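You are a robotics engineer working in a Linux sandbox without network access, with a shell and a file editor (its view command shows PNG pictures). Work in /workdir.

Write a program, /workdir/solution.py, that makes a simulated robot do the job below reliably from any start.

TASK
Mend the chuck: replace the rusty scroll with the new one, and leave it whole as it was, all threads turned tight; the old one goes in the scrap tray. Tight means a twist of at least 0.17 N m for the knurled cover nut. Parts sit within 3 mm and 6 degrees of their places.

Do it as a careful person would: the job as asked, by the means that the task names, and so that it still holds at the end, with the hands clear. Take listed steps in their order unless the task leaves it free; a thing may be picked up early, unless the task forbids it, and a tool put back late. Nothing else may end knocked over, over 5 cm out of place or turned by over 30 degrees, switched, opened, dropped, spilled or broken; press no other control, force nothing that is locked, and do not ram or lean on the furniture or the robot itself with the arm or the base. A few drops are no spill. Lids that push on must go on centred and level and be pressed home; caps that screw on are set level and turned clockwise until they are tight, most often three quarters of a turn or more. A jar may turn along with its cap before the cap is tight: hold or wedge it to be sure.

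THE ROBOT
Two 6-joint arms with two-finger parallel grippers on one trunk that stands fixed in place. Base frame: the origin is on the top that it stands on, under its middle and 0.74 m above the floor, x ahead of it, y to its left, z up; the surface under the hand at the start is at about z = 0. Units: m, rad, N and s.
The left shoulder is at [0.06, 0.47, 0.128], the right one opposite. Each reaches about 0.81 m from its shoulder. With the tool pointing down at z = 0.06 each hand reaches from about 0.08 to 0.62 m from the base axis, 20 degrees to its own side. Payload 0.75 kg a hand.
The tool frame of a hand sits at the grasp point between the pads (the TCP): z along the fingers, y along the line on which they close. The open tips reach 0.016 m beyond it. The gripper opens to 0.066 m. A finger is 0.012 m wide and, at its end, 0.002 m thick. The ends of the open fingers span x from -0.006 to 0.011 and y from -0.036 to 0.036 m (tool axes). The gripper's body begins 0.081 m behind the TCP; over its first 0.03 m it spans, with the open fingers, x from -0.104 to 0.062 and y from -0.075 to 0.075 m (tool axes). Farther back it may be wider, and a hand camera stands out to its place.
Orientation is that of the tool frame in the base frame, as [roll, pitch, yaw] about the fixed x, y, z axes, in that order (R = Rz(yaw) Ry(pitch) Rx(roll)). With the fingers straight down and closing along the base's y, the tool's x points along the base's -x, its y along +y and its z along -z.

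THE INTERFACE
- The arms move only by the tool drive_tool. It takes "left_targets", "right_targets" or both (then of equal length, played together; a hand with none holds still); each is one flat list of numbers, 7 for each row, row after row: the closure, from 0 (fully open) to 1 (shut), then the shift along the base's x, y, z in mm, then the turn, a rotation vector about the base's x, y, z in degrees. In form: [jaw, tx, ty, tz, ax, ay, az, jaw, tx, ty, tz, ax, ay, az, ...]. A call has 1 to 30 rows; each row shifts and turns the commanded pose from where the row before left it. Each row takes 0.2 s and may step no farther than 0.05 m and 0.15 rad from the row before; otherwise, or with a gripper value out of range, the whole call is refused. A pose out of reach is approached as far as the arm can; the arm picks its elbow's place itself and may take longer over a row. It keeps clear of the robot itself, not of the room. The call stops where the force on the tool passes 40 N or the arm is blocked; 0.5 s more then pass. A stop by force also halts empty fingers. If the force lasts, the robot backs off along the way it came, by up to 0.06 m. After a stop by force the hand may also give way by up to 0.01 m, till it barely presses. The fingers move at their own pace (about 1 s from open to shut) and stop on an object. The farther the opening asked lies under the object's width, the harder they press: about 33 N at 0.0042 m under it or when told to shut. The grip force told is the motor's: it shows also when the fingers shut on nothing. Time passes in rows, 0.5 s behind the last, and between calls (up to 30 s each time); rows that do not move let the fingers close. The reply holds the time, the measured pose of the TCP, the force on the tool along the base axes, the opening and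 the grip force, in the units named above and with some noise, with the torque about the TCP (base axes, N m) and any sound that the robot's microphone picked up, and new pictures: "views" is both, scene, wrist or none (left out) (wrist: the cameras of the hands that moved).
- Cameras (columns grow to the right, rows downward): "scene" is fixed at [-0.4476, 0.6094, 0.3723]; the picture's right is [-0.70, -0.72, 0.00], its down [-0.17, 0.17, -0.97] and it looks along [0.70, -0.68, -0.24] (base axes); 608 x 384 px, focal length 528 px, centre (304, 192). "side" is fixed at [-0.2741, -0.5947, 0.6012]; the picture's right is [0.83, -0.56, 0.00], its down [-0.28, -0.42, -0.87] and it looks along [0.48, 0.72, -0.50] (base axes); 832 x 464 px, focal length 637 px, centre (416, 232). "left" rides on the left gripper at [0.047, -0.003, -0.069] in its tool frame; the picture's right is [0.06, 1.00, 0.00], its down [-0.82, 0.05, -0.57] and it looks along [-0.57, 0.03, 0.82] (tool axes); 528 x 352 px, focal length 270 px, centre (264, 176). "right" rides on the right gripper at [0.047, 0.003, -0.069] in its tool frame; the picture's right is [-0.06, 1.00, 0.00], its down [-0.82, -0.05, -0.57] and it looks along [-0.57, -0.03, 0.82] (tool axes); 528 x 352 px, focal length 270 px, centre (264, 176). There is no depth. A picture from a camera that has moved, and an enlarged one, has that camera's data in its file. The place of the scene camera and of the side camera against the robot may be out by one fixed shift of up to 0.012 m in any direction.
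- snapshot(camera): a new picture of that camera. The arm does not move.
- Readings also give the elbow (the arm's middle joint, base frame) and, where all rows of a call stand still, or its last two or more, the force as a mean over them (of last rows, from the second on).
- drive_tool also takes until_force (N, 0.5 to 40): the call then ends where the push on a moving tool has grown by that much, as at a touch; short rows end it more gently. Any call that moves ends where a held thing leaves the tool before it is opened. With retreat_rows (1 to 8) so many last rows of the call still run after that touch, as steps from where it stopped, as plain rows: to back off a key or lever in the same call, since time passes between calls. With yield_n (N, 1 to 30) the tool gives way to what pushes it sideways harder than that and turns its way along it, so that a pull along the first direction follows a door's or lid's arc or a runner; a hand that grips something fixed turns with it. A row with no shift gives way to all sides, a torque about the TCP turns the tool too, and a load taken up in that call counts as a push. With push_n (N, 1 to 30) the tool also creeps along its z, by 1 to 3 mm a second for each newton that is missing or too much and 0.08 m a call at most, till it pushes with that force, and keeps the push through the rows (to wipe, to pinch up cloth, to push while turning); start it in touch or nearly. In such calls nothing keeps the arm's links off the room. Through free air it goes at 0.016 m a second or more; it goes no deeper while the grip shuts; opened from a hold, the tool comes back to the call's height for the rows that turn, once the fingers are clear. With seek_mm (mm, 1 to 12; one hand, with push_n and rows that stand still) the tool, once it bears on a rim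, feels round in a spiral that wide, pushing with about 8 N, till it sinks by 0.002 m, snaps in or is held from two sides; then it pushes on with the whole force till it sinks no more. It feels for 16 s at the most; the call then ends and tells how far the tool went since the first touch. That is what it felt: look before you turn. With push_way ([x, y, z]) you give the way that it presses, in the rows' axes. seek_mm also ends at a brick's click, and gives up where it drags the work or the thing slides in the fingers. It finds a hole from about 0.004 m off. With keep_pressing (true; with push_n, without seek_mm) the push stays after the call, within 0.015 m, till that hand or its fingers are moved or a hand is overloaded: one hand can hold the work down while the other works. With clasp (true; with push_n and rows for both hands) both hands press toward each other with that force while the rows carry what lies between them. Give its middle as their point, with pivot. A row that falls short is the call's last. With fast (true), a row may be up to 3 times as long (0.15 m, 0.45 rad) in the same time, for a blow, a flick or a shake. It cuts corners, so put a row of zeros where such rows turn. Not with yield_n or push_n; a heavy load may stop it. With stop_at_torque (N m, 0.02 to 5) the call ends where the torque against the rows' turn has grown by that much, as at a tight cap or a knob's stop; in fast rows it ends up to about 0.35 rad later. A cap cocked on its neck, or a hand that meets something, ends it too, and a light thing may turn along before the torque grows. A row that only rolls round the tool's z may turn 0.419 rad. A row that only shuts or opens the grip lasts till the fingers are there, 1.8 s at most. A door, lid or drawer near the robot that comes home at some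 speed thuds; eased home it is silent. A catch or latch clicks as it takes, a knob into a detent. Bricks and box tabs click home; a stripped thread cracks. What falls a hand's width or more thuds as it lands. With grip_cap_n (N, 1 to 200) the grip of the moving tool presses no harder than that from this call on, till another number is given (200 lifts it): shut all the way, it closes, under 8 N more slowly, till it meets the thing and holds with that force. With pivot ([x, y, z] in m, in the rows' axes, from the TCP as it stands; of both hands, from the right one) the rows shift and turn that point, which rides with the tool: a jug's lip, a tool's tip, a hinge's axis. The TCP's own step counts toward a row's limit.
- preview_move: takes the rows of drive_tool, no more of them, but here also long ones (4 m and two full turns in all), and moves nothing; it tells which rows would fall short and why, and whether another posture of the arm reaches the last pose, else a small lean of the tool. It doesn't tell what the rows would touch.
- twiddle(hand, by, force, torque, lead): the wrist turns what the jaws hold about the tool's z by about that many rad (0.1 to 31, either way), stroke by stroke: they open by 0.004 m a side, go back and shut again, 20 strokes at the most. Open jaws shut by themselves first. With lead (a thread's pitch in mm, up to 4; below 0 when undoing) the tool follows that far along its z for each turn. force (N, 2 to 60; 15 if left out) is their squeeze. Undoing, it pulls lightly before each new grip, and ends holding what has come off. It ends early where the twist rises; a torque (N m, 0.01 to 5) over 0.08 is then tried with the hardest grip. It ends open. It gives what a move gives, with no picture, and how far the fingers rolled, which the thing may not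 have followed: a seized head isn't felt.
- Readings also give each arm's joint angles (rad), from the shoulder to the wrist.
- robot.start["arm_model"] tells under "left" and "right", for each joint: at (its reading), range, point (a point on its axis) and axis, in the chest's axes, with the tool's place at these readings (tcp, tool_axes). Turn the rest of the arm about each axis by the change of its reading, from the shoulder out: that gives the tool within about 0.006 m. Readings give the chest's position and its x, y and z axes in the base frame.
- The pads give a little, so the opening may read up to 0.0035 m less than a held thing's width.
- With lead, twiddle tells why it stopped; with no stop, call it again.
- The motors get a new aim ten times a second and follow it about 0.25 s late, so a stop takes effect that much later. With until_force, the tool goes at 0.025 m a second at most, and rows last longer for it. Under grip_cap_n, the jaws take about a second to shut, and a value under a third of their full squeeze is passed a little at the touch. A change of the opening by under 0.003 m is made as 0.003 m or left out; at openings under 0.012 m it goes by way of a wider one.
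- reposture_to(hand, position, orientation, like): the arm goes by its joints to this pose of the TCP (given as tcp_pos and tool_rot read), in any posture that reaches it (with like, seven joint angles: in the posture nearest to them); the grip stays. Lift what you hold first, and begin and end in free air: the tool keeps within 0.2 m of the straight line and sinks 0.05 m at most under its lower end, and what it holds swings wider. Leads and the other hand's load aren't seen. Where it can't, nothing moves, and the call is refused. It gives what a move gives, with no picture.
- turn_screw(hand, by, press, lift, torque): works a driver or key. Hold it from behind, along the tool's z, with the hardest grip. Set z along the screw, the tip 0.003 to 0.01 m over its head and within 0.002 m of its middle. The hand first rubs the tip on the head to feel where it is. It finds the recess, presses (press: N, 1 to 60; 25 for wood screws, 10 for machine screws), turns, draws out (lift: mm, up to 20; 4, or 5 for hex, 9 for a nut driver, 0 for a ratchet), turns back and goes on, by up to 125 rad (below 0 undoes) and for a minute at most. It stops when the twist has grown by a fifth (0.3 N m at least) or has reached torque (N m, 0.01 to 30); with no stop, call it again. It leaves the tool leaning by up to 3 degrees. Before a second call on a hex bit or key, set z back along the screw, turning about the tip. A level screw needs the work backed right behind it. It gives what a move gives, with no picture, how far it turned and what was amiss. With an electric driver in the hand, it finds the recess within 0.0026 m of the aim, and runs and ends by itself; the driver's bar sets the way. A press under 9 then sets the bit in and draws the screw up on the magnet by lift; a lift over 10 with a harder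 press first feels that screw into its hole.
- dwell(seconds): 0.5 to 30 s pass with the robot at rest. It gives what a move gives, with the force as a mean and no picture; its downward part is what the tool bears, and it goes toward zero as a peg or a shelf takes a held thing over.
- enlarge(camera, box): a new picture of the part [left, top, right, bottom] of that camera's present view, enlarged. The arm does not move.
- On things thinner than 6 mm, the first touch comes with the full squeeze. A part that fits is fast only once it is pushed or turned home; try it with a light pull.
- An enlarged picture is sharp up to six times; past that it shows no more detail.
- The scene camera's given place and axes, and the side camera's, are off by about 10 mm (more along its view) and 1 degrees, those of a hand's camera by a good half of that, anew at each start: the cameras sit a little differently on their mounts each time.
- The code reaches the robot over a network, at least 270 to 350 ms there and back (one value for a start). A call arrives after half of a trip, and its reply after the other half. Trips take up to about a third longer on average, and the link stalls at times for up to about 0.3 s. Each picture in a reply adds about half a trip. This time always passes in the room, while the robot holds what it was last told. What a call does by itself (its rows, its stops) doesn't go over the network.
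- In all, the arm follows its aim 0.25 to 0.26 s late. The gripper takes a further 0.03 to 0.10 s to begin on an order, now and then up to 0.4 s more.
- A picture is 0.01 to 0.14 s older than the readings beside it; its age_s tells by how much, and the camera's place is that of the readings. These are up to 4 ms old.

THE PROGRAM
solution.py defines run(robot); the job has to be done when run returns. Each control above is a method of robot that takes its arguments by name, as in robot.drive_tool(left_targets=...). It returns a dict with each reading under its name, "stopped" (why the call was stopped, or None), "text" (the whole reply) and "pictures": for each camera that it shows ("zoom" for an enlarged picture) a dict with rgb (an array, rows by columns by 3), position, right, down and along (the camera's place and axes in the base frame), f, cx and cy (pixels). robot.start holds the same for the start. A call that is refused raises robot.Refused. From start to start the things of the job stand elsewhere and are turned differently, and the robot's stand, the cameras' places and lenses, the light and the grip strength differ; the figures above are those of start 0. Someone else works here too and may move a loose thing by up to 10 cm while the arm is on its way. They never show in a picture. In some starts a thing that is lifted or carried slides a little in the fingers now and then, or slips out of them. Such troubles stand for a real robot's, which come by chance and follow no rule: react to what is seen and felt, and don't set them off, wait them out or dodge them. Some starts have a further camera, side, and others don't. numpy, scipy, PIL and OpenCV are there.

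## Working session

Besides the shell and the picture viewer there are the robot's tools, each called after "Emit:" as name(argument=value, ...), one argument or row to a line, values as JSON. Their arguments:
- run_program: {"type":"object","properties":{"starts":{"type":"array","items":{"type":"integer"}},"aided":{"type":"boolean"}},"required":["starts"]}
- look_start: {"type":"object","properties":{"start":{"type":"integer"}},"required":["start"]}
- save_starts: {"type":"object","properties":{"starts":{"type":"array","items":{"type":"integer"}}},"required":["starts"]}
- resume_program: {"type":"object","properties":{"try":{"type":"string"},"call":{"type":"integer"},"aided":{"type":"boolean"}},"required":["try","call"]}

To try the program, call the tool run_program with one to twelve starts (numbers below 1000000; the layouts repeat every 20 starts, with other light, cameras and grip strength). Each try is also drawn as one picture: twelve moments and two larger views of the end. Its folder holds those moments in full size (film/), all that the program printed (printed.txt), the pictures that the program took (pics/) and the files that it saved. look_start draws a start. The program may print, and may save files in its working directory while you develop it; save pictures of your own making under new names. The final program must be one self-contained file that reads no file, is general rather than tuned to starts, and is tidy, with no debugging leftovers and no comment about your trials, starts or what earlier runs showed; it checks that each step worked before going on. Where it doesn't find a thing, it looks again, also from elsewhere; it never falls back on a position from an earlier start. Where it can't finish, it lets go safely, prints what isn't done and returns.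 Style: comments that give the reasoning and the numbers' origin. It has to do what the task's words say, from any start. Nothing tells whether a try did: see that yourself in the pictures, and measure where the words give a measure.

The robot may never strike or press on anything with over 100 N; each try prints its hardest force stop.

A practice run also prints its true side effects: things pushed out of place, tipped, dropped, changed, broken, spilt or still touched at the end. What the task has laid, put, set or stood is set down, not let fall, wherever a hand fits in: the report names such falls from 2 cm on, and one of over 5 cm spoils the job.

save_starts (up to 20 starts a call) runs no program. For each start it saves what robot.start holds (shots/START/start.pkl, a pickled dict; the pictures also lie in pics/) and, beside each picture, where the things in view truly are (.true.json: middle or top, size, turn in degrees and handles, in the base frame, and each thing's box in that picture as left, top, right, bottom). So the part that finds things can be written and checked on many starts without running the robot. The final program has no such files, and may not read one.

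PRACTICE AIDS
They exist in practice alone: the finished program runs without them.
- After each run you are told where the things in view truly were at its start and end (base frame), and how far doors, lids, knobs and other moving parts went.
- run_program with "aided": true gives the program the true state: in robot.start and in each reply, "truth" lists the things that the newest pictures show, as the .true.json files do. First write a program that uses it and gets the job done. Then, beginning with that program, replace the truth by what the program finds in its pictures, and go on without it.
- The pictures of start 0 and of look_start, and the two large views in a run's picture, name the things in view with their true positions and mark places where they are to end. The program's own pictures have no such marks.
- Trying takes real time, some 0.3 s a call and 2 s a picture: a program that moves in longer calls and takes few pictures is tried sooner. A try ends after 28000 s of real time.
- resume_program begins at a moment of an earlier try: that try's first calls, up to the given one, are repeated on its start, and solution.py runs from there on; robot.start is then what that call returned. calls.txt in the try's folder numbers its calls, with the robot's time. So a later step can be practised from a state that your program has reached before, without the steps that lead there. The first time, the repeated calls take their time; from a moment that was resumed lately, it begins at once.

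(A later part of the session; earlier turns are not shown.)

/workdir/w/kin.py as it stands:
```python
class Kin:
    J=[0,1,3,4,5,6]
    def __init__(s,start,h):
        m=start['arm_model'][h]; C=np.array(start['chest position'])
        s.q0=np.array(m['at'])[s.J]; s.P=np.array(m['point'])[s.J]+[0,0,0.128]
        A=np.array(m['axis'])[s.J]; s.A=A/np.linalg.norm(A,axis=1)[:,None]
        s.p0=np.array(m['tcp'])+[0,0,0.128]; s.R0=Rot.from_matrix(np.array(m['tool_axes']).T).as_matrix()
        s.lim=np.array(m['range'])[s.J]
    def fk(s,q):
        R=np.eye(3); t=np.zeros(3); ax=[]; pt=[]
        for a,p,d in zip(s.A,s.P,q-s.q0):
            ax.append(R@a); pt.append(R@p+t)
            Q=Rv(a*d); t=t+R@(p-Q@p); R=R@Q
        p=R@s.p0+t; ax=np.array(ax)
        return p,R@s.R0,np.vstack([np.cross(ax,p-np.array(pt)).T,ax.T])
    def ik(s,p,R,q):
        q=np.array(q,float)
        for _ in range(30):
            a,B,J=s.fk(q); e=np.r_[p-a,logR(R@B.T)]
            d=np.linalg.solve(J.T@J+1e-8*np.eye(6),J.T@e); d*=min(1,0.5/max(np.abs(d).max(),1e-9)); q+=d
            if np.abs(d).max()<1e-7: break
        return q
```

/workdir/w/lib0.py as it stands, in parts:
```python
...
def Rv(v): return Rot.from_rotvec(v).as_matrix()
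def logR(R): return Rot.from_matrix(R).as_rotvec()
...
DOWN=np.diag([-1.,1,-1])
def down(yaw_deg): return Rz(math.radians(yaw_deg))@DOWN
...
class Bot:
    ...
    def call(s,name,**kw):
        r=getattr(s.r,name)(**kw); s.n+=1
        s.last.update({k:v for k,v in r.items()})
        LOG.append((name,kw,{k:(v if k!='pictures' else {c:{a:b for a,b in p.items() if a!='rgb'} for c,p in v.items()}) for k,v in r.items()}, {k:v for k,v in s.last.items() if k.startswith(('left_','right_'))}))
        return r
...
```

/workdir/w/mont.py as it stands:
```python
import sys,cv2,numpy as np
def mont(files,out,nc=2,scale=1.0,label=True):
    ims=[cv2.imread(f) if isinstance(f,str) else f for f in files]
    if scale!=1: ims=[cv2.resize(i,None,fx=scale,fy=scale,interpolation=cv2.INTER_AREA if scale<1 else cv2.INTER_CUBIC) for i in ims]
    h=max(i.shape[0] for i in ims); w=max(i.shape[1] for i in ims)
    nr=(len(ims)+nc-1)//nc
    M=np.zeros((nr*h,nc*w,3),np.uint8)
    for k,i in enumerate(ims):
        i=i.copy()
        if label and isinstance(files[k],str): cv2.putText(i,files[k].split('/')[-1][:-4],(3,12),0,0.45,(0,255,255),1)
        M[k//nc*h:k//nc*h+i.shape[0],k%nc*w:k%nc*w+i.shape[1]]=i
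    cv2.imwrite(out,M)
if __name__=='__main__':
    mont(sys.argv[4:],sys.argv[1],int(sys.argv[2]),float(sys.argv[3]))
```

Emit:
run_program(
  starts=[0,5,23],
  aided=true,
)

```text
start 0: the program ran to its end; ended at 51 s after 24 calls; force stops 0; side effects: none; picture: runs/005_start0/film.png
truly, at the start (base frame, m): new scroll middle [0.262, -0.243, 0.016], turned 164.0 degrees; green back cover middle [0.17, 0.0, 0.1], turned -90.0 degrees; bevel pinion middle [0.226, 0.0, 0.077], turned 89.0 degrees; bevel pinion middle [0.142, 0.049, 0.077], turned -150.0 degrees; bevel pinion middle [0.142, -0.049, 0.077], turned 151.0 degrees; knurled cover nut middle [0.198, -0.048, 0.1], turned -90.0 degrees; knurled cover nut middle [0.198, 0.048, 0.1], turned -90.0 degrees; knurled cover nut middle [0.114, 0.0, 0.1], turned -90.0 degrees; scrap top [0.2, 0.28, 0.004], turned -90.0 degrees; leaflet middle [0.44, -0.061, 0.133], turned -91.0 degrees; scrap tray middle [0.2, 0.28, 0.016], turned -90.0 degrees
truly, at the end (base frame, m): new scroll middle [0.262, -0.243, 0.016], turned 164.0 degrees; green back cover middle [0.17, 0.0, 0.1], turned -90.0 degrees; bevel pinion middle [0.226, 0.0, 0.077], turned 89.0 degrees; bevel pinion middle [0.142, 0.049, 0.077], turned -150.0 degrees; bevel pinion middle [0.142, -0.049, 0.077], turned 151.0 degrees; knurled cover nut middle [0.198, -0.048, 0.1], turned -90.0 degrees; knurled cover nut middle [0.198, 0.048, 0.1], turned -90.0 degrees; knurled cover nut middle [0.114, 0.0, 0.1], turned -90.0 degrees; scrap top [0.2, 0.28, 0.004], turned -90.0 degrees; leaflet middle [0.44, -0.061, 0.133], turned -91.0 degrees; scrap tray middle [0.2, 0.28, 0.016], turned -90.0 degrees; lid middle [0.55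, -0.56, 0.153], turned -90.0 degrees
right 2 [ 0.6 -0.1 -2.   1.6 -2.4  3.6]
right 2 [ 1.4 10.   4.9  3.8  2.2  2.1]
right 2 [ 0.5 11.1  3.8  2.5 -1.3  2.1]
right 2 [ 2.4 14.9 10.5 -0.3  3.6  4.3]
right 8 [ 4.9 15.3 13.5 -1.2  5.9  6.1]
right 8 [ 4.3 15.8 13.5  1.2  6.3  4.4]
right 8 [ 4.4 14.4 11.2  0.4  4.2  5.5]
right 8 [ 3.8 14.6 13.   0.5  4.9  5. ]
left 2 [ 0.3  1.3  1.4  4.9 -0.1 -0.7]
left 2 [ 1.5 12.3  8.2  4.9  1.9  1.2]
left 2 [ 1.2 12.7  9.   4.1  1.8  3.6]
left 2 [ 1.4 14.3 11.5  3.6  2.5  5.4]
left 8 [ 2.3 15.7 14.8  3.5  4.8  5.4]
left 8 [ 4.5 13.3 12.2  2.8  5.4  4.2]
left 8 [ 5.  12.6 10.3  3.9  3.2  4.9]
left 8 [ 4.1 12.5  9.4  5.   2.2  3.2]

start 5: the program ran to its end; ended at 50 s after 24 calls; force stops 0; side effects: none; picture: runs/005_start5/film.png
truly, at the start (base frame, m): new scroll middle [0.256, -0.43, 0.016], turned -180.0 degrees; green back cover middle [0.17, -0.1, 0.1], turned -90.0 degrees; bevel pinion middle [0.226, -0.1, 0.077], turned 89.0 degrees; bevel pinion middle [0.142, -0.051, 0.077], turned -150.0 degrees; bevel pinion middle [0.142, -0.149, 0.077], turned 151.0 degrees; knurled cover nut middle [0.198, -0.148, 0.1], turned -90.0 degrees; knurled cover nut middle [0.198, -0.052, 0.1], turned -90.0 degrees; knurled cover nut middle [0.115, -0.1, 0.1], turned -90.0 degrees; scrap top [0.2, 0.18, 0.004], turned -90.0 degrees; box of nitrile gloves middle [0.53, 0.38, 0.033], turned -85.0 degrees; leaflet middle [0.449, -0.125, 0.133], turned -87.0 degrees; lid middle [0.55, -0.66, 0.153], turned -90.0 degrees; scrap tray middle [0.2, 0.18, 0.016], turned -90.0 degrees
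truly, at the end (base frame, m): new scroll middle [0.256, -0.43, 0.016], turned -180.0 degrees; green back cover middle [0.17, -0.1, 0.1], turned -90.0 degrees; bevel pinion middle [0.226, -0.1, 0.077], turned 89.0 degrees; bevel pinion middle [0.142, -0.051, 0.077], turned -150.0 degrees; bevel pinion middle [0.142, -0.149, 0.077], turned 151.0 degrees; knurled cover nut middle [0.198, -0.148, 0.1], turned -90.0 degrees; knurled cover nut middle [0.198, -0.052, 0.1], turned -90.0 degrees; knurled cover nut middle [0.115, -0.1, 0.1], turned -90.0 degrees; scrap top [0.2, 0.18, 0.004], turned -90.0 degrees; scrap tray middle [0.2, 0.18, 0.016], turned -90.0 degrees; leaflet middle [0.449, -0.125, 0.133], turned -87.0 degrees
right 2 [ 5.6  6.  -7.2  0.5 -6.7 10.3]
right 2 [ 6.7 12.   9.4  0.3  1.8  9.4]
right 2 [ 7.2 11.5 10.9  1.   4.7  5.8]
right 2 [ 3.4 11.8 12.   3.3  3.4  1.1]
right 8 [ 4.1 13.  12.1  2.6  3.3  4.8]
right 8 [ 5.6 13.6 12.1  1.9  5.2  6.4]
right 8 [ 4.5 13.4 10.8  2.9  3.5  5.2]
right 8 [6.3 8.9 7.5 2.3 1.7 7.2]
left 2 [ 2.5 12.   5.2  0.8 -2.1  3.8]
left 2 [ 2.2 17.8 29.2  4.  16.2  3.3]
left 2 [1.1 7.2 7.6 3.8 5.7 4.2]
left 2 [  1.  -17.2 -43.5   3.8 -20.7   4.3]
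left 8 [ 2.2 19.1 24.6  2.9 13.6  2. ]
left 8 [ 2.9 36.3 50.   3.7 24.7  2. ]
left 8 [ 3.1  1.6 -6.7  3.5 -2.7  3.5]
left 8 [ 1.7 10.7 23.   1.4 12.3  1.7]

start 23: the program ran to its end; ended at 53 s after 24 calls; force stops 0; side effects: none; picture: runs/005_start23/film.png
truly, at the start (base frame, m): new scroll middle [0.22, -0.183, 0.016], turned -11.0 degrees; green back cover middle [0.17, 0.0, 0.1], turned -90.0 degrees; bevel pinion middle [0.226, 0.0, 0.077], turned 89.0 degrees; bevel pinion middle [0.142, 0.049, 0.077], turned -150.0 degrees; bevel pinion middle [0.142, -0.049, 0.077], turned 151.0 degrees; knurled cover nut middle [0.198, -0.048, 0.1], turned -90.0 degrees; knurled cover nut middle [0.198, 0.048, 0.1], turned -90.0 degrees; knurled cover nut middle [0.114, 0.0, 0.1], turned -90.0 degrees; scrap top [0.2, 0.28, 0.004], turned -90.0 degrees; leaflet middle [0.428, 0.113, 0.133], turned -96.0 degrees; scrap tray middle [0.2, 0.28, 0.016], turned -90.0 degrees; box of nitrile gloves middle [0.53, 0.48, 0.033], turned -85.0 degrees
truly, at the end (base frame, m): new scroll middle [0.22, -0.183, 0.016], turned -11.0 degrees; green back cover middle [0.17, 0.0, 0.1], turned -90.0 degrees; bevel pinion middle [0.226, 0.0, 0.077], turned 89.0 degrees; bevel pinion middle [0.142, 0.049, 0.077], turned -150.0 degrees; bevel pinion middle [0.142, -0.049, 0.077], turned 151.0 degrees; knurled cover nut middle [0.198, -0.048, 0.1], turned -90.0 degrees; knurled cover nut middle [0.198, 0.048, 0.1], turned -90.0 degrees; knurled cover nut middle [0.114, 0.0, 0.1], turned -90.0 degrees; scrap top [0.2, 0.28, 0.004], turned -90.0 degrees; leaflet middle [0.428, 0.113, 0.133], turned -96.0 degrees; scrap tray middle [0.2, 0.28, 0.016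], turned -90.0 degrees; lid middle [0.55, -0.56, 0.153], turned -90.0 degrees
right 2 [1.  1.1 1.9 3.9 2.5 1.5]
right 2 [ 0.3 15.3 11.6  3.5  4.4 -0.4]
right 2 [ 1.  12.6  8.4  3.6  0.7  0.9]
right 2 [ 1.7 12.6  8.3  3.3  0.4  0.7]
right 8 [ 3.  13.9  9.5  0.5  1.3  2. ]
right 8 [ 5.5 13.4  9.3  0.5  2.4  3.8]
right 8 [ 3.9 14.7 10.6  4.5  3.3  1. ]
right 8 [ 3.6 15.2 11.9  5.5  6.4  1.9]
left 2 [ 4.4 -2.9 -4.4  3.9 -4.9  4.6]
left 2 [ 1.7 12.8 10.7  3.5  3.5  4.5]
left 2 [ 2.5 11.7  9.6  1.1  2.7  6.3]
left 2 [ 2.9  9.   4.7  2.8 -0.6  6.5]
left 8 [ 2.9 10.6  6.5  5.2  0.2  2.1]
left 8 [ 3.8 13.7 10.1  5.8  3.4  1.6]
left 8 [ 4.8 15.  12.1  3.7  5.7  2.4]
left 8 [ 5.2 12.9  9.6  1.9  3.3  2.6]
```

```bash
cd /workdir; cat >> w/kin.py <<'E'
def qread(K,l,h):
    qr=np.array(l[h+'_joint angles'])[K.J]
    p=np.array(l[h+'_tcp_pos']); R=Rot.from_euler('xyz',l[h+'_tool_rot']).as_matrix()
    a,B,J=K.fk(qr); W=np.array([6,6,6,1,1,1.])
    A=np.vstack([J*W[:,None],np.eye(6)]); e=np.r_[np.r_[p-a,logR(R@B.T)]*W,np.zeros(6)]
    return qr+np.linalg.lstsq(A,e,rcond=None)[0]
DEAD=np.array([3.5,12,9.5,3,3,3.5])*1e-3
class Arm:
    def __init__(s,b,h): s.b=b; s.h=h; s.K=Kin(b.r.start,h); s.jaw=0.
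    @property
    def q(s): return qread(s.K,s.b.last,s.h)
    def pose(s): return s.K.fk(s.q)[:2]
    def rows(s,rows,**kw):
        for i in range(0,len(rows),30):
            r=s.b.call('drive_tool',**{s.h+'_targets':[float(x) for v in rows[i:i+30] for x in [s.jaw,*(v[:3]*1000),*np.degrees(v[3:])]]},**kw)
            if r['stopped']: break
        return r
    def go(s,p,R,step=0.03,gain=1,hold=2,**kw):
        q=s.q; p0,R0,J=s.K.fk(q); d=np.r_[p-p0,logR(R@R0.T)]
        n=max(1,int(math.ceil(max(np.linalg.norm(d[:3])/step,np.linalg.norm(d[3:])/0.12))))
        lag=np.zeros(6); rows=[]
        for k in range(1,n+1):
            q1=s.K.ik(p0+d[:3]*k/n,Rv(d[3:]*k/n)@R0,q); dq=(q1-q)*n; q=q1
            new=np.clip(dq/0.0012,-1,1)*DEAD*gain
            J=s.K.fk(q)[2]; pre=J@(new-lag); lag=new
            if k==1: rows.append(pre); rows.append(d/n)
            else: rows.append(d/n+pre)
        rows+=[np.zeros(6)]*hold+[-J@lag]
        return s.rows(rows,**kw)
    def err(s,p,R):
        p0,R0=s.pose(); return np.r_[(p-p0)*1000,np.degrees(logR(R@R0.T))]
E
cat > w/e4.py <<'E'
def run(robot):
    b=Bot(robot); rng=np.random.default_rng(1)
    A=Arm(b,'right'); Lf=Arm(b,'left')
    Lf.go(np.array([0.22,0.33,0.28]),DOWN)
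    c=np.array([0.19,0,0.16])
    A.go(c+[0,0,.1],DOWN)
    f=open('out.txt','w')
    for gain in (1,0.8):
      for t in range(8):
        p=c+rng.uniform(-1,1,3)*(0.003 if t%2 else 0.02); R=Rv(rng.uniform(-1,1,3)*0.02)@DOWN
        es=[]
        for it in range(5):
            A.go(p,R,gain=gain); e=A.err(p,R); es.append('%5.1f %4.1f %4.1f (%.1f)'%(*e[:3],np.linalg.norm(e[3:])))
        print(gain,' |'.join(es),file=f)
    f.close()
E
cat w/lib0.py w/kin.py w/e4.py > solution.py
```

```text
(no output)
```

Emit:
run_program(
  starts=[0],
  aided=true,
)

```text
start 0: the program ran to its end; ended at 153 s after 82 calls; force stops 0; side effects: none; picture: runs/006_start0/film.png
truly, at the start (base frame, m): new scroll middle [0.262, -0.243, 0.016], turned 164.0 degrees; green back cover middle [0.17, 0.0, 0.1], turned -90.0 degrees; bevel pinion middle [0.226, 0.0, 0.077], turned 89.0 degrees; bevel pinion middle [0.142, 0.049, 0.077], turned -150.0 degrees; bevel pinion middle [0.142, -0.049, 0.077], turned 151.0 degrees; knurled cover nut middle [0.198, -0.048, 0.1], turned -90.0 degrees; knurled cover nut middle [0.198, 0.048, 0.1], turned -90.0 degrees; knurled cover nut middle [0.114, 0.0, 0.1], turned -90.0 degrees; scrap top [0.2, 0.28, 0.004], turned -90.0 degrees; leaflet middle [0.44, -0.061, 0.133], turned -91.0 degrees; scrap tray middle [0.2, 0.28, 0.016], turned -90.0 degrees
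truly, at the end (base frame, m): new scroll middle [0.262, -0.243, 0.016], turned 164.0 degrees; green back cover middle [0.17, 0.0, 0.1], turned -90.0 degrees; bevel pinion middle [0.226, 0.0, 0.077], turned 89.0 degrees; bevel pinion middle [0.142, 0.049, 0.077], turned -150.0 degrees; bevel pinion middle [0.142, -0.049, 0.077], turned 151.0 degrees; knurled cover nut middle [0.198, -0.048, 0.1], turned -90.0 degrees; knurled cover nut middle [0.198, 0.048, 0.1], turned -90.0 degrees; knurled cover nut middle [0.114, 0.0, 0.1], turned -90.0 degrees; scrap top [0.2, 0.28, 0.004], turned -90.0 degrees; leaflet middle [0.44, -0.061, 0.133], turned -91.0 degrees; scrap tray middle [0.2, 0.28, 0.016], turned -90.0 degrees; box of nitrile gloves middle [0.53, 0.48, 0.033], turned -85.0 degrees
```

```bash
cd /workdir; cat runs/006*/out.txt
```

```text
1  -1.6  3.8  3.4 (0.6) |  0.7 -2.3 -1.0 (0.6) |  0.9  0.9  1.3 (0.3) | -0.2 -1.6 -0.5 (0.4) |  0.6  1.4  0.6 (0.4)
1  -1.6  0.6  1.7 (0.4) |  0.2 -2.8 -2.7 (0.7) |  2.0  1.9  1.7 (0.5) | -0.7 -0.5 -0.7 (0.2) | -0.1  0.3  1.2 (0.2)
1  -0.4 -1.3 -2.6 (0.6) |  1.2  2.3  3.6 (0.8) | -1.0 -2.4 -3.1 (0.6) | -0.2  2.2  2.5 (0.7) | -0.2 -0.9 -2.0 (0.3)
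1   0.0  0.4  1.2 (0.3) | -0.5 -1.3 -2.0 (0.3) |  0.9  1.1  1.6 (0.1) | -0.2 -0.6 -1.8 (0.2) |  1.2  0.3  1.5 (0.2)
1  -2.1  1.2 -1.3 (0.1) |  0.6 -0.6  2.4 (0.2) |  0.4  0.2  0.8 (0.3) |  0.2 -0.1 -1.8 (0.2) |  0.2  0.1  0.8 (0.1)
1   0.6 -2.0  0.2 (0.3) | -0.1  1.4 -0.5 (0.2) | -1.6 -1.7 -1.6 (0.6) |  0.7  2.2  2.8 (0.8) | -1.5 -1.3 -2.8 (0.5)
1   2.0  0.1  0.5 (0.2) | -1.1  0.8 -1.9 (0.2) | -1.5  1.7  3.6 (0.3) |  0.3 -3.1 -5.3 (0.8) |  0.8  1.9  4.5 (0.6)
1  -0.3 -1.1  1.5 (0.2) |  0.4  1.3 -1.3 (0.2) | -1.0 -1.1 -1.7 (0.4) |  1.7  2.0  3.7 (0.7) | -1.2 -0.7 -3.4 (0.4)
0.8   2.5 -1.8 -1.3 (0.5) | -0.6  1.9  1.8 (0.5) | -1.4 -2.0 -2.3 (0.7) | -0.5  2.0  2.3 (0.6) |  1.7 -1.8 -1.0 (0.5)
0.8  -1.6  0.8  3.2 (0.5) |  0.0 -0.6  0.1 (0.2) |  0.1 -0.3  0.0 (0.0) |  0.2 -0.3  0.0 (0.0) |  0.0  0.7  0.5 (0.2)
0.8  -1.3  0.2 -2.1 (0.6) |  1.8  0.7  0.5 (0.2) |  0.2 -0.2 -1.6 (0.3) |  1.4 -0.4 -0.3 (0.2) | -0.1  0.6  0.0 (0.2)
0.8  -1.7  0.1 -0.2 (0.3) | -0.2 -0.0 -0.6 (0.2) | -0.6  0.5  0.9 (0.1) |  0.3 -1.1 -2.4 (0.3) |  0.6  0.5  1.4 (0.6)
0.8  -0.7  0.4  0.1 (0.5) | -0.7 -0.8  0.2 (0.3) |  1.1  0.8 -0.0 (0.5) |  0.4 -2.1  1.3 (0.5) | -0.3  0.2 -1.6 (0.3)
0.8   0.4 -0.4  1.4 (0.2) |  0.9  0.3 -0.0 (0.3) | -0.7  1.2  2.2 (0.3) | -0.4 -1.2 -3.8 (0.4) | -0.3  1.7  3.6 (0.4)
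0.8  -1.0 -2.0 -0.9 (0.3) | -0.2  0.3 -0.1 (0.4) | -0.1  1.0 -2.7 (0.5) |  0.9 -0.2 -2.1 (0.4) |  0.3  0.6  0.1 (0.2)
0.8   1.3 -0.5  1.8 (0.5) |  0.6 -1.3  0.1 (0.4) |  0.4  1.2  2.5 (0.5) | -0.7 -1.8 -0.6 (0.4) | -0.6  1.1 -0.2 (0.3)
```

```bash
cd /workdir; cat > w/an1.py <<'E'
import sys
exec(open('w/lib0.py').read()); exec(open('w/kin.py').read())
run=sys.argv[1]; s=int(run.split('start')[1].strip('/'))%20
st=pickle.load(open(f'shots/{s}/start.pkl','rb')); L=pickle.load(open(run+'/log.pkl','rb'))
h='right'; K=Kin(st,h)
pc=np.array(st[h+'_tcp_pos']); Rc=Rot.from_euler('xyz',st[h+'_tool_rot']).as_matrix()
np.set_printoptions(precision=1,suppress=True,linewidth=200,formatter={'float':lambda x:'%5.1f'%x})
qp=None;E=[];T=[];D=[]
for n,kw,r,l in L:
    if h+'_tcp_pos' not in r: continue
    for row in np.array(kw.get(h+'_targets',[])).reshape(-1,7):
        pc=pc+row[1:4]/1000; Rc=Rv(np.radians(row[4:]))@Rc
    q=qread(K,r,h); qc=K.ik(pc,Rc,q); a,B,J=K.fk(q)
    F=np.array(r[h+'_ft_force'])
    if qp is None: qp=q
    tau=J.T@np.r_[F,np.cross(-0.2*B[:,2],F)]
    E.append((qc-q)*1000);T.append(-tau);D.append((q-qp)*1000); qp=q
E=np.array(E)[3:];T=np.array(T)[3:];D=np.array(D)[3:]
res=[]
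for j in range(3):
    A=np.c_[E[:,j],np.ones(len(E))]; c=np.linalg.lstsq(A,T[:,j],rcond=None)[0]; res.append((T[:,j]-c[1])/c[0]); print(j,c.tolist(),np.std(res[-1]-E[:,j]))
for k in range(0,len(E)): print(D[k,:3],E[k,:3],np.array(res)[:,k])
E
python3 w/an1.py runs/003_start0 | head -48
```

```text
0 [0.07431007779828037, 0.13212173785756373] 3.3102172197318205
1 [0.11965123284944008, -1.0797755767548556] 2.829826663009572
2 [0.08539845179874336, 1.7433503147772218] 3.825105030294008
[ 14.9 -12.3 244.5] [ -0.9  -6.4 -15.4] [  6.1  -8.7 -14.3]
[  0.2 -19.3   8.5] [  1.8  -6.3 -17.1] [  3.0  -8.1 -13.4]
[  0.2  -1.1   1.3] [ -0.4  -4.1 -20.2] [  4.8  -8.6 -16.7]
[  0.0  -0.3   0.2] [ -2.4  -2.7 -22.2] [  1.9  -4.7 -16.6]
[ -0.0  -0.0  -0.4] [ -4.3  -1.6 -23.7] [ -5.9  -2.9 -22.7]
[ -0.7  -0.5   0.5] [ -5.6  -0.0 -26.0] [ -7.1  -0.1 -30.4]
[ -0.2  -0.4  -0.4] [ -3.4  -0.8 -23.8] [ -1.7  -2.5 -26.5]
[ -0.0  -0.3  -0.2] [ -1.4  -1.6 -21.8] [ -3.0   0.4 -20.7]
[  0.0  -0.3   0.3] [  0.6  -2.5 -20.3] [  0.3  -0.4 -20.6]
[  0.0  -0.0  -0.2] [  2.5  -3.5 -18.3] [ -0.9  -7.0 -16.5]
[  1.9  -0.4  -0.0] [  2.6  -4.2 -16.5] [  4.3  -0.9 -10.9]
[  1.6  -0.7   0.6] [  3.0  -4.6 -15.4] [  2.5  -3.8 -15.6]
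[  2.0  -0.4   0.4] [  3.0  -5.2 -14.0] [  0.7  -2.8 -14.1]
[  3.2  -0.7   4.5] [  1.8  -5.6 -16.8] [  3.6  -6.8 -14.1]
[  0.2  -0.2  -0.0] [ -0.3  -4.4 -18.5] [  0.5  -3.2 -18.1]
[  0.2  -0.6   0.5] [ -2.4  -2.7 -20.7] [ -0.1  -2.8 -23.4]
[ -0.0  -0.3  -0.2] [ -4.4  -1.3 -22.3] [  2.3  -1.9 -18.2]
[ -0.5  -0.2  -0.0] [ -5.9  -0.1 -24.0] [ -2.5  -1.8 -24.3]
[  0.1  -0.0  -1.6] [ -5.4   3.9 -28.8] [ -5.2   2.4 -31.6]
[ -0.3   0.0  -5.0] [ -4.6   7.8 -30.3] [ -2.6   5.2 -32.5]
[  0.2  -0.3  -4.1] [ -4.2  12.1 -32.7] [ -6.0  11.1 -30.8]
[ -0.2   0.3 -14.4] [ -3.4  15.9 -24.9] [ -6.8  16.0 -32.3]
[ -0.1   0.3  -0.9] [ -3.8  11.6 -17.4] [ -2.9  14.3 -26.9]
[  0.3  -0.4   3.5] [ -4.6   8.0 -14.4] [ -3.6   9.6 -10.7]
[ -0.0   0.1   0.3] [ -5.1   3.9  -8.3] [ -1.0   5.7 -13.9]
[ -0.4   0.5   9.9] [ -5.3  -0.6 -11.7] [ -5.8   4.6 -10.7]
[ -0.2  -0.8   5.3] [ -5.6  -3.7 -10.7] [ -5.6  -3.9 -16.1]
[ -2.0   0.6   5.9] [ -4.2  -8.2 -10.3] [-10.9  -4.1 -11.8]
[ -0.3  -4.4   7.6] [ -4.5  -7.7 -11.6] [ -2.9 -10.4 -17.6]
[ -0.0  -4.5   8.4] [ -5.0  -7.1 -13.7] [-10.8  -6.3 -12.8]
[ -0.0  -0.5   0.6] [ -4.4  -2.7 -20.5] [ -3.8  -3.3 -22.2]
[ -0.5  -0.5  -1.1] [ -3.3   1.7 -25.7] [ -8.3   5.3 -30.8]
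[  0.1  -0.5  -2.2] [ -2.9   6.1 -29.8] [ -4.3   7.0 -31.2]
[  0.1   0.2  -1.6] [ -2.5   9.8 -34.6] [ -0.9   5.0 -34.5]
[ -0.2  -0.1  -4.6] [ -2.3   9.9 -33.2] [  1.5   5.6 -32.9]
[ -0.2   0.1  -3.5] [ -2.1   9.8 -33.0] [ -1.8   3.7 -34.6]
[  0.1  -0.2  -4.1] [ -2.2   9.9 -32.2] [ -0.7   9.4 -30.7]
[ -0.2   0.3  -4.9] [ -2.0   9.7 -30.6] [ -6.6  12.1 -27.8]
[  0.2  -0.2  -0.3] [ -2.2   9.8 -26.9] [ -0.9  13.5 -28.2]
[  0.1   0.1  -0.4] [ -2.3   9.7 -23.2] [ -0.8  14.2 -22.4]
[ -0.4   0.2  -0.5] [ -1.9   9.5 -19.4] [ -5.0  17.3 -18.1]
[ -0.1  -0.4   0.3] [ -1.7  10.0 -16.3] [ -3.6   9.2 -15.7]
[  0.1   0.2   4.4] [ -1.8   9.9 -17.5] [ -6.4   8.6 -12.7]
[ -0.1  -0.3   1.5] [ -1.6  10.3 -15.7] [ -0.7  13.4  -8.8]
[  0.0   0.5   2.2] [ -1.7   9.8 -14.7] [ -3.7   9.7 -13.8]
```

```bash
cd /workdir; cat > w/e5.py <<'E'
def run(robot):
    b=Bot(robot); rng=np.random.default_rng(1)
    A=Arm(b,'right'); Lf=Arm(b,'left')
    Lf.go(np.array([0.22,0.33,0.28]),DOWN)
    c=np.array([0.19,0,0.16])
    A.go(c+[0,0,.1],DOWN); A.go(c,DOWN)
    f=open('out.txt','w')
    Z=np.zeros(6)
    def rep(tag,r):
        print(tag,r['t'],(A.pose()[0]*1000).round(1),r['right_ft_force'],r.get('right_mean force'),file=f)
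    for k in range(6): rep('zero',A.rows([Z]*4))
    for k in range(6): rep('zero1',A.rows([Z]))
    for k in range(10): rep('tiny',A.rows([np.array([1e-5*(-1)**k,0,0,0,0,0])]+[Z]*4))
    for k in range(6): rep('tiny1',A.rows([np.array([1e-5*(-1)**k,0,0,0,0,0])]))
    for k in range(6):
        A.jaw=0.1*(k%2+1); rep('jaw',A.rows([Z]*4))
    for k in range(6): rep('there-back',A.rows([np.array([1e-3,0,0,0,0,0]),np.array([-1e-3,0,0,0,0,0])]+[Z]*4))
    for k in range(4): rep('dwell',b.call('dwell',seconds=1))
    r=b.call('preview_move',right_targets=[0,0,0,10,0,0,0]); print(r['text'],file=f)
    f.close()
E
cat w/lib0.py w/kin.py w/e5.py > solution.py
```

```text
(no output)
```

Emit:
run_program(
  starts=[0],
  aided=true,
)

```text
start 0: the program ran to its end; ended at 79 s after 48 calls; force stops 0; side effects: none; picture: runs/007_start0/film.png
truly, at the start (base frame, m): new scroll middle [0.262, -0.243, 0.016], turned 164.0 degrees; green back cover middle [0.17, 0.0, 0.1], turned -90.0 degrees; bevel pinion middle [0.226, 0.0, 0.077], turned 89.0 degrees; bevel pinion middle [0.142, 0.049, 0.077], turned -150.0 degrees; bevel pinion middle [0.142, -0.049, 0.077], turned 151.0 degrees; knurled cover nut middle [0.198, -0.048, 0.1], turned -90.0 degrees; knurled cover nut middle [0.198, 0.048, 0.1], turned -90.0 degrees; knurled cover nut middle [0.114, 0.0, 0.1], turned -90.0 degrees; scrap top [0.2, 0.28, 0.004], turned -90.0 degrees; leaflet middle [0.44, -0.061, 0.133], turned -91.0 degrees; scrap tray middle [0.2, 0.28, 0.016], turned -90.0 degrees
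truly, at the end (base frame, m): new scroll middle [0.262, -0.243, 0.016], turned 164.0 degrees; green back cover middle [0.17, 0.0, 0.1], turned -90.0 degrees; bevel pinion middle [0.226, 0.0, 0.077], turned 89.0 degrees; bevel pinion middle [0.142, 0.049, 0.077], turned -150.0 degrees; bevel pinion middle [0.142, -0.049, 0.077], turned 151.0 degrees; knurled cover nut middle [0.198, -0.048, 0.1], turned -90.0 degrees; knurled cover nut middle [0.198, 0.048, 0.1], turned -90.0 degrees; knurled cover nut middle [0.114, 0.0, 0.1], turned -90.0 degrees; scrap top [0.2, 0.28, 0.004], turned -90.0 degrees; leaflet middle [0.44, -0.061, 0.133], turned -91.0 degrees; scrap tray middle [0.2, 0.28, 0.016], turned -90.0 degrees; box of nitrile gloves middle [0.53, 0.48, 0.033], turned -85.0 degrees
```

```bash
cd /workdir; cat runs/007*/out.txt
```

```text
zero 9.8 [190.9  -1.6 156.9] [2.2, 6.0, 1.2] [1.0, 5.56, 0.97]
zero 11.4 [190.9  -1.6 157. ] [0.3, 5.2, 0.3] [0.98, 5.01, 0.67]
zero 13.1 [191.   -1.7 157. ] [1.3, 4.3, 1.5] [0.8, 4.75, 0.57]
zero 14.7 [191.   -1.8 157.2] [0.7, 3.8, 0.5] [1.15, 4.25, 0.81]
zero 16.3 [191.   -1.9 157.2] [2.1, 3.7, 0.3] [0.8, 4.27, 0.53]
zero 17.9 [191.   -1.9 157.3] [1.2, 3.8, 0.1] [1.07, 3.87, 0.4]
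zero1 19.0 [191.   -1.9 157.4] [1.8, 3.6, -0.2] [0.67, 3.74, 0.38]
zero1 20.0 [191.   -1.9 157.4] [0.3, 3.2, 1.2] [0.64, 3.45, 0.13]
zero1 21.0 [191.3  -1.9 157.6] [0.8, 3.0, -0.4] [0.96, 3.49, 0.2]
zero1 22.1 [191.3  -1.9 157.6] [0.9, 4.2, 0.6] [0.78, 3.3, 0.62]
zero1 23.1 [191.3  -1.9 157.7] [0.6, 3.2, 0.4] [0.69, 3.0, 0.12]
zero1 24.1 [191.3  -2.  157.7] [0.2, 3.1, 0.6] [0.53, 3.23, 0.11]
tiny 25.9 [191.3  -2.  157.8] [0.3, 2.4, 0.6] [0.62, 2.87, 0.26]
tiny 27.8 [191.3  -2.  157.9] [0.2, 2.6, 0.6] [0.63, 2.52, 0.1]
tiny 29.6 [191.3  -2.  158. ] [0.7, 2.0, -0.2] [0.38, 2.54, 0.03]
tiny 31.4 [191.4  -1.9 158.1] [0.2, 2.7, 0.7] [0.41, 2.45, 0.06]
tiny 33.2 [191.4  -1.9 158.1] [-0.3, 2.0, -0.1] [0.35, 2.09, 0.29]
tiny 35.0 [191.3  -1.9 158.3] [0.5, 2.4, 0.1] [0.62, 2.13, -0.05]
tiny 36.9 [191.3  -1.9 158.4] [1.6, 2.3, 0.3] [0.54, 1.91, -0.09]
tiny 38.7 [191.3  -2.  158.5] [1.0, 1.6, -0.3] [0.47, 1.9, 0.04]
tiny 40.5 [191.3  -2.  158.5] [0.4, 1.2, -0.4] [0.39, 1.61, -0.11]
tiny 42.3 [191.3  -2.  158.6] [0.5, 1.4, -0.8] [0.42, 1.68, -0.12]
tiny1 43.4 [191.3  -2.  158.6] [0.2, 1.5, 0.1] [0.51, 1.69, -0.02]
tiny1 44.4 [191.3  -2.  158.7] [-0.4, 2.0, 0.8] [0.41, 1.32, -0.18]
tiny1 45.4 [191.3  -2.  158.7] [0.5, 1.3, -0.9] [0.31, 1.31, -0.24]
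tiny1 46.5 [191.3  -2.  158.7] [-0.1, 1.3, -0.3] [0.5, 1.03, 0.04]
tiny1 47.5 [191.3  -2.  158.8] [0.7, 1.3, -0.9] [-0.22, 1.44, 0.07]
tiny1 48.5 [191.3  -2.  158.8] [-0.5, 1.0, 0.0] [0.02, 0.92, -0.01]
jaw 50.3 [191.9  -2.2 158.9] [-0.4, -4.6, -2.3] [-0.71, -3.36, -1.53]
jaw 52.2 [191.   -3.6 159.5] [-2.4, -5.6, -1.4] [-1.92, -6.05, -2.06]
jaw 54.0 [190.6  -2.9 159.7] [-1.2, -4.6, -1.7] [-1.05, -3.66, -0.94]
jaw 55.8 [190.9  -3.  159.8] [-2.2, -7.2, -2.6] [-1.67, -6.6, -2.48]
jaw 57.6 [191.4  -3.  160.3] [-2.4, -7.8, -3.0] [-1.9, -7.12, -2.49]
jaw 59.5 [191.3  -2.  160. ] [1.5, 4.4, 1.8] [0.35, 1.42, 0.64]
there-back 61.5 [191.4  -1.6 159.8] [0.8, 1.9, 1.2] [0.65, 2.59, 1.31]
there-back 63.5 [191.3  -1.8 158.9] [1.1, 5.9, 2.2] [1.51, 5.88, 2.09]
there-back 65.5 [191.2  -1.8 158.8] [0.4, 0.7, 0.7] [0.23, 1.22, 0.64]
there-back 67.6 [191.2  -1.9 158.7] [1.6, 3.4, 1.6] [0.97, 4.02, 1.53]
there-back 69.6 [191.2  -2.  158.7] [0.6, 0.2, -1.8] [0.15, 0.08, -0.6]
there-back 71.6 [191.1  -2.1 158.8] [-0.7, -0.5, -0.8] [-0.09, -0.63, -0.63]
dwell 73.4 [191.   -2.1 158.9] [-0.1, -0.2, -0.1] [-0.29, -0.54, -0.73]
dwell 75.2 [191.   -2.1 158.9] [0.2, 0.5, -0.1] [0.14, -0.47, -0.62]
dwell 77.1 [191.   -2.1 158.9] [-0.4, 0.0, 0.1] [0.17, -0.37, -0.68]
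dwell 78.9 [191.   -2.1 158.9] [-0.1, -0.6, -0.8] [0.01, -0.1, -0.5]
every row is in reach
```

```bash
cd /workdir; cat > w/e5.py <<'E'
def run(robot):
    b=Bot(robot); rng=np.random.default_rng(1)
    A=Arm(b,'right'); Lf=Arm(b,'left')
    Lf.go(np.array([0.22,0.33,0.28]),DOWN)
    c=np.array([0.19,0,0.16])
    A.go(c+[0,0,.1],DOWN); A.go(c,DOWN)
    b.call('dwell',seconds=30)
    f=open('out.txt','w')
    Z=np.zeros(6)
    for a in (0.03,0.06,0.1,0.2,0.4,1,2):
        o=[]
        for k in range(8):
            r=A.rows([np.array([a*1e-3,0,0,0,0,0])]+[np.array([-a*1e-3,0,0,0,0,0])]+[Z]*4); o.append(r['right_mean force'][:2])
        print(a,np.array(o).T.round(1).tolist(),file=f)
    for a in (0.05,0.1,0.3,1.0):
      for sg in (-1,1):
        o=[]
        for k in range(8):
            n=min(26,int(round(2/a)))
            r=A.rows([np.array([0,0,sg*a*1e-3,0,0,0])]*n+[Z]*3); o.append(A.pose()[0]*1000)
        print(a,sg,np.diff(np.array(o),axis=0).T.round(1).tolist(),file=f)
    f.close()
E
cat w/lib0.py w/kin.py w/e5.py > solution.py
```

```text
(no output)
```

Emit:
run_program(
  starts=[0],
  aided=true,
)

```text
start 0: the program ran to its end; ended at 420 s after 124 calls; force stops 0; side effects: none; picture: runs/008_start0/film.png
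truly, at the start (base frame, m): new scroll middle [0.262, -0.243, 0.016], turned 164.0 degrees; green back cover middle [0.17, 0.0, 0.1], turned -90.0 degrees; bevel pinion middle [0.226, 0.0, 0.077], turned 89.0 degrees; bevel pinion middle [0.142, 0.049, 0.077], turned -150.0 degrees; bevel pinion middle [0.142, -0.049, 0.077], turned 151.0 degrees; knurled cover nut middle [0.198, -0.048, 0.1], turned -90.0 degrees; knurled cover nut middle [0.198, 0.048, 0.1], turned -90.0 degrees; knurled cover nut middle [0.114, 0.0, 0.1], turned -90.0 degrees; scrap top [0.2, 0.28, 0.004], turned -90.0 degrees; leaflet middle [0.44, -0.061, 0.133], turned -91.0 degrees; scrap tray middle [0.2, 0.28, 0.016], turned -90.0 degrees
truly, at the end (base frame, m): new scroll middle [0.262, -0.243, 0.016], turned 164.0 degrees; green back cover middle [0.17, 0.0, 0.1], turned -90.0 degrees; bevel pinion middle [0.226, 0.0, 0.077], turned 89.0 degrees; bevel pinion middle [0.142, 0.049, 0.077], turned -150.0 degrees; bevel pinion middle [0.142, -0.049, 0.077], turned 151.0 degrees; knurled cover nut middle [0.198, -0.048, 0.1], turned -90.0 degrees; knurled cover nut middle [0.198, 0.048, 0.1], turned -90.0 degrees; knurled cover nut middle [0.114, 0.0, 0.1], turned -90.0 degrees; scrap top [0.2, 0.28, 0.004], turned -90.0 degrees; leaflet middle [0.44, -0.061, 0.133], turned -91.0 degrees; scrap tray middle [0.2, 0.28, 0.016], turned -90.0 degrees; box of nitrile gloves middle [0.53, 0.48, 0.033], turned -85.0 degrees
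```

```bash
cd /workdir; cat runs/008*/out.txt
```

```text
0.03 [[0.5, 0.4, 0.2, 0.3, 0.4, 0.3, 0.3, 0.4], [1.9, 1.6, 1.5, 1.2, 1.2, 1.4, 1.4, 1.1]]
0.06 [[0.2, -0.1, -0.1, 0.8, 0.5, 0.7, 0.6, 0.4], [1.0, -0.7, -0.6, 2.7, 2.3, 1.6, 1.6, 1.7]]
0.1 [[0.4, 0.5, 0.2, 0.4, 0.4, 0.5, -0.8, -0.6], [1.1, 0.9, 0.8, 0.8, 0.8, 1.0, -2.2, -2.4]]
0.2 [[-0.4, -0.5, 0.8, 0.5, 0.7, 1.2, 1.0, 1.1], [-2.2, -1.8, 2.0, 1.1, 1.9, 4.8, 4.3, 3.9]]
0.4 [[0.9, -0.5, -0.6, 0.8, 0.4, 0.6, 0.4, 0.5], [3.2, -2.1, -2.2, 2.1, 2.0, 1.9, 1.8, 1.2]]
1 [[0.2, -1.0, -0.1, -0.4, -0.2, 1.1, 0.4, 0.6], [0.2, -4.0, -0.7, -1.0, -1.0, 3.5, 2.9, 0.3]]
2 [[-0.2, -0.3, -0.7, -0.4, -0.6, 0.7, -0.9, -1.1], [-1.4, -1.9, -2.1, 0.0, -2.8, 1.5, -2.9, -3.1]]
0.05 -1 [[-0.3, 0.4, -0.3, 0.2, -0.2, -0.2, 0.3], [-0.5, 0.1, 0.2, 0.3, -0.1, -0.7, 0.4], [-2.6, -2.6, -1.4, -3.1, -1.6, -3.1, -1.6]]
0.05 1 [[-0.4, 0.3, -0.1, 0.2, -0.0, 0.3, 0.1], [-1.3, 0.8, -0.6, 0.4, 0.0, 0.1, 0.6], [0.6, 1.8, 2.1, 2.9, 2.5, 2.5, 3.9]]
0.1 -1 [[-0.2, 0.2, -0.1, -0.2, 0.1, 0.0, -0.2], [0.1, -0.1, -0.3, -0.2, 0.2, -0.1, -0.2], [-0.8, -2.1, -1.7, -2.9, -0.7, -2.1, -1.9]]
0.1 1 [[-0.0, -0.1, -0.1, -0.2, 0.2, 0.3, -0.0], [-0.7, -0.5, -0.0, -0.4, 0.4, 0.1, 0.2], [0.4, 1.4, 1.8, 1.6, 2.3, 1.8, 2.0]]
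0.3 -1 [[0.3, 0.1, 0.0, 0.1, -0.1, -0.3, -0.1], [1.3, 0.2, -0.1, 0.3, -0.3, -0.6, 0.5], [0.1, -1.6, -2.3, -0.8, -3.4, -2.8, -0.8]]
0.3 1 [[-0.0, -0.3, -0.1, 0.2, -0.0, -0.0, -0.1], [-0.1, -0.9, 0.0, -0.1, -0.0, -0.2, 0.2], [0.2, 1.4, 1.4, 1.6, 2.6, 0.8, 3.0]]
1.0 -1 [[0.3, 0.1, -0.0, 0.0, -0.0, -0.2, 0.0], [1.1, 0.1, -0.3, 0.2, 0.3, -0.8, 0.3], [0.0, -1.9, -1.5, -2.0, -1.6, -2.9, -0.8]]
1.0 1 [[-0.5, 0.1, 0.0, 0.1, -0.0, 0.1, -0.1], [-1.3, 0.3, -0.3, -0.0, 0.0, 0.5, 0.3], [0.7, 2.1, 1.0, 2.0, 1.5, 2.4, 2.2]]
```

```bash
cd /workdir; cat > w/e6.py <<'E'
def run(robot):
    b=Bot(robot)
    A=Arm(b,'right'); Lf=Arm(b,'left'); D=[]
    def pic(tag,a=A,box=None):
        r=b.call('snapshot',camera=a.h) if box is None else b.call('enlarge',camera=a.h,box=box)
        D.append(dict(tag=tag,pic=list(r['pictures'].values())[0],q=a.q,pose=a.pose(),w=b.last[a.h+'_gripper_width'],h=a.h))
    c=np.array([t for t in robot.start['truth'] if t['name']=='green back cover'][0]['centre'])*[1,1,0]
    Lf.go(np.array([0.22,0.33,0.28]),DOWN,gain=0)
    A.go(c+[0,0,.27],DOWN,gain=0)
    for yaw in (0,-50,60,120,180):
        u=np.array([np.cos(np.radians(yaw)),np.sin(np.radians(yaw)),0])
        A.go(c-0.025*u+[0,0,.21],down(yaw),gain=0); pic(f'hi{yaw}')
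        A.go(c-0.005*u+[0,0,.15],down(yaw),gain=0); pic(f'lo{yaw}')
        A.go(c-0.025*u+[0,0,.21],down(yaw),gain=0)
    A.go(c+[0,0,.21],down(90),gain=0)
    A.go(c+[0,0,.17],down(0),gain=0)
    for j in range(6):
        for sg in (1,-1,1,-1):
            q=A.q; dq=np.zeros(6); dq[j]=sg*0.04
            d=A.K.fk(q)[2]@dq
            A.rows([d/2]*2+[np.zeros(6)]*2+[-d/4]*4+[np.zeros(6)]*2); pic(f'bl{j}_{sg}')
    A.go(c+[0,-0.15,.17],down(0),gain=0)
    A.go(c+[-0.05,-0.17,.08],down(-60),gain=0)
    for j in (0,0.3,0.6,1):
        A.jaw=j; A.rows([np.zeros(6)]*2); pic(f'f{j}')
        pic(f'fz{j}',box=[132,88,396,264])
    pickle.dump(D,open('data.pkl','wb'))
E
cat w/lib0.py w/kin.py w/e6.py > solution.py
```

```text
(no output)
```

Emit:
run_program(
  starts=[0],
  aided=true,
)

```text
start 0: the program ran to its end; ended at 154 s after 91 calls; force stops 0; side effects: none; picture: runs/009_start0/film.png
truly, at the start (base frame, m): new scroll middle [0.262, -0.243, 0.016], turned 164.0 degrees; green back cover middle [0.17, 0.0, 0.1], turned -90.0 degrees; bevel pinion middle [0.226, 0.0, 0.077], turned 89.0 degrees; bevel pinion middle [0.142, 0.049, 0.077], turned -150.0 degrees; bevel pinion middle [0.142, -0.049, 0.077], turned 151.0 degrees; knurled cover nut middle [0.198, -0.048, 0.1], turned -90.0 degrees; knurled cover nut middle [0.198, 0.048, 0.1], turned -90.0 degrees; knurled cover nut middle [0.114, 0.0, 0.1], turned -90.0 degrees; scrap top [0.2, 0.28, 0.004], turned -90.0 degrees; leaflet middle [0.44, -0.061, 0.133], turned -91.0 degrees; scrap tray middle [0.2, 0.28, 0.016], turned -90.0 degrees
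truly, at the end (base frame, m): new scroll middle [0.262, -0.243, 0.016], turned 164.0 degrees; green back cover middle [0.17, 0.0, 0.1], turned -90.0 degrees; bevel pinion middle [0.226, 0.0, 0.077], turned 89.0 degrees; bevel pinion middle [0.142, 0.049, 0.077], turned -150.0 degrees; bevel pinion middle [0.142, -0.049, 0.077], turned 151.0 degrees; knurled cover nut middle [0.198, -0.048, 0.1], turned -90.0 degrees; knurled cover nut middle [0.198, 0.048, 0.1], turned -90.0 degrees; knurled cover nut middle [0.114, 0.0, 0.1], turned -90.0 degrees; scrap top [0.2, 0.28, 0.004], turned -90.0 degrees; scrap tray middle [0.2, 0.28, 0.016], turned -90.0 degrees; leaflet middle [0.44, -0.061, 0.133], turned -91.0 degrees; box of nitrile gloves middle [0.53, 0.48, 0.033], turned -85.0 degrees
```

```bash
cd /workdir; cat > /tmp/a.py <<'E'
import pickle,sys,cv2; sys.path.insert(0,'w')
from mont import mont
D=pickle.load(open('runs/009_start0/data.pkl','rb'))
mont([d['pic']['rgb'][...,::-1] for d in D if d['tag'] in('hi0','lo0','hi60','lo60','hi120','lo180','f0','fz0','fz0.6')],'w/a.png',3)
E
python3 /tmp/a.py
```

```text
(no output)
```

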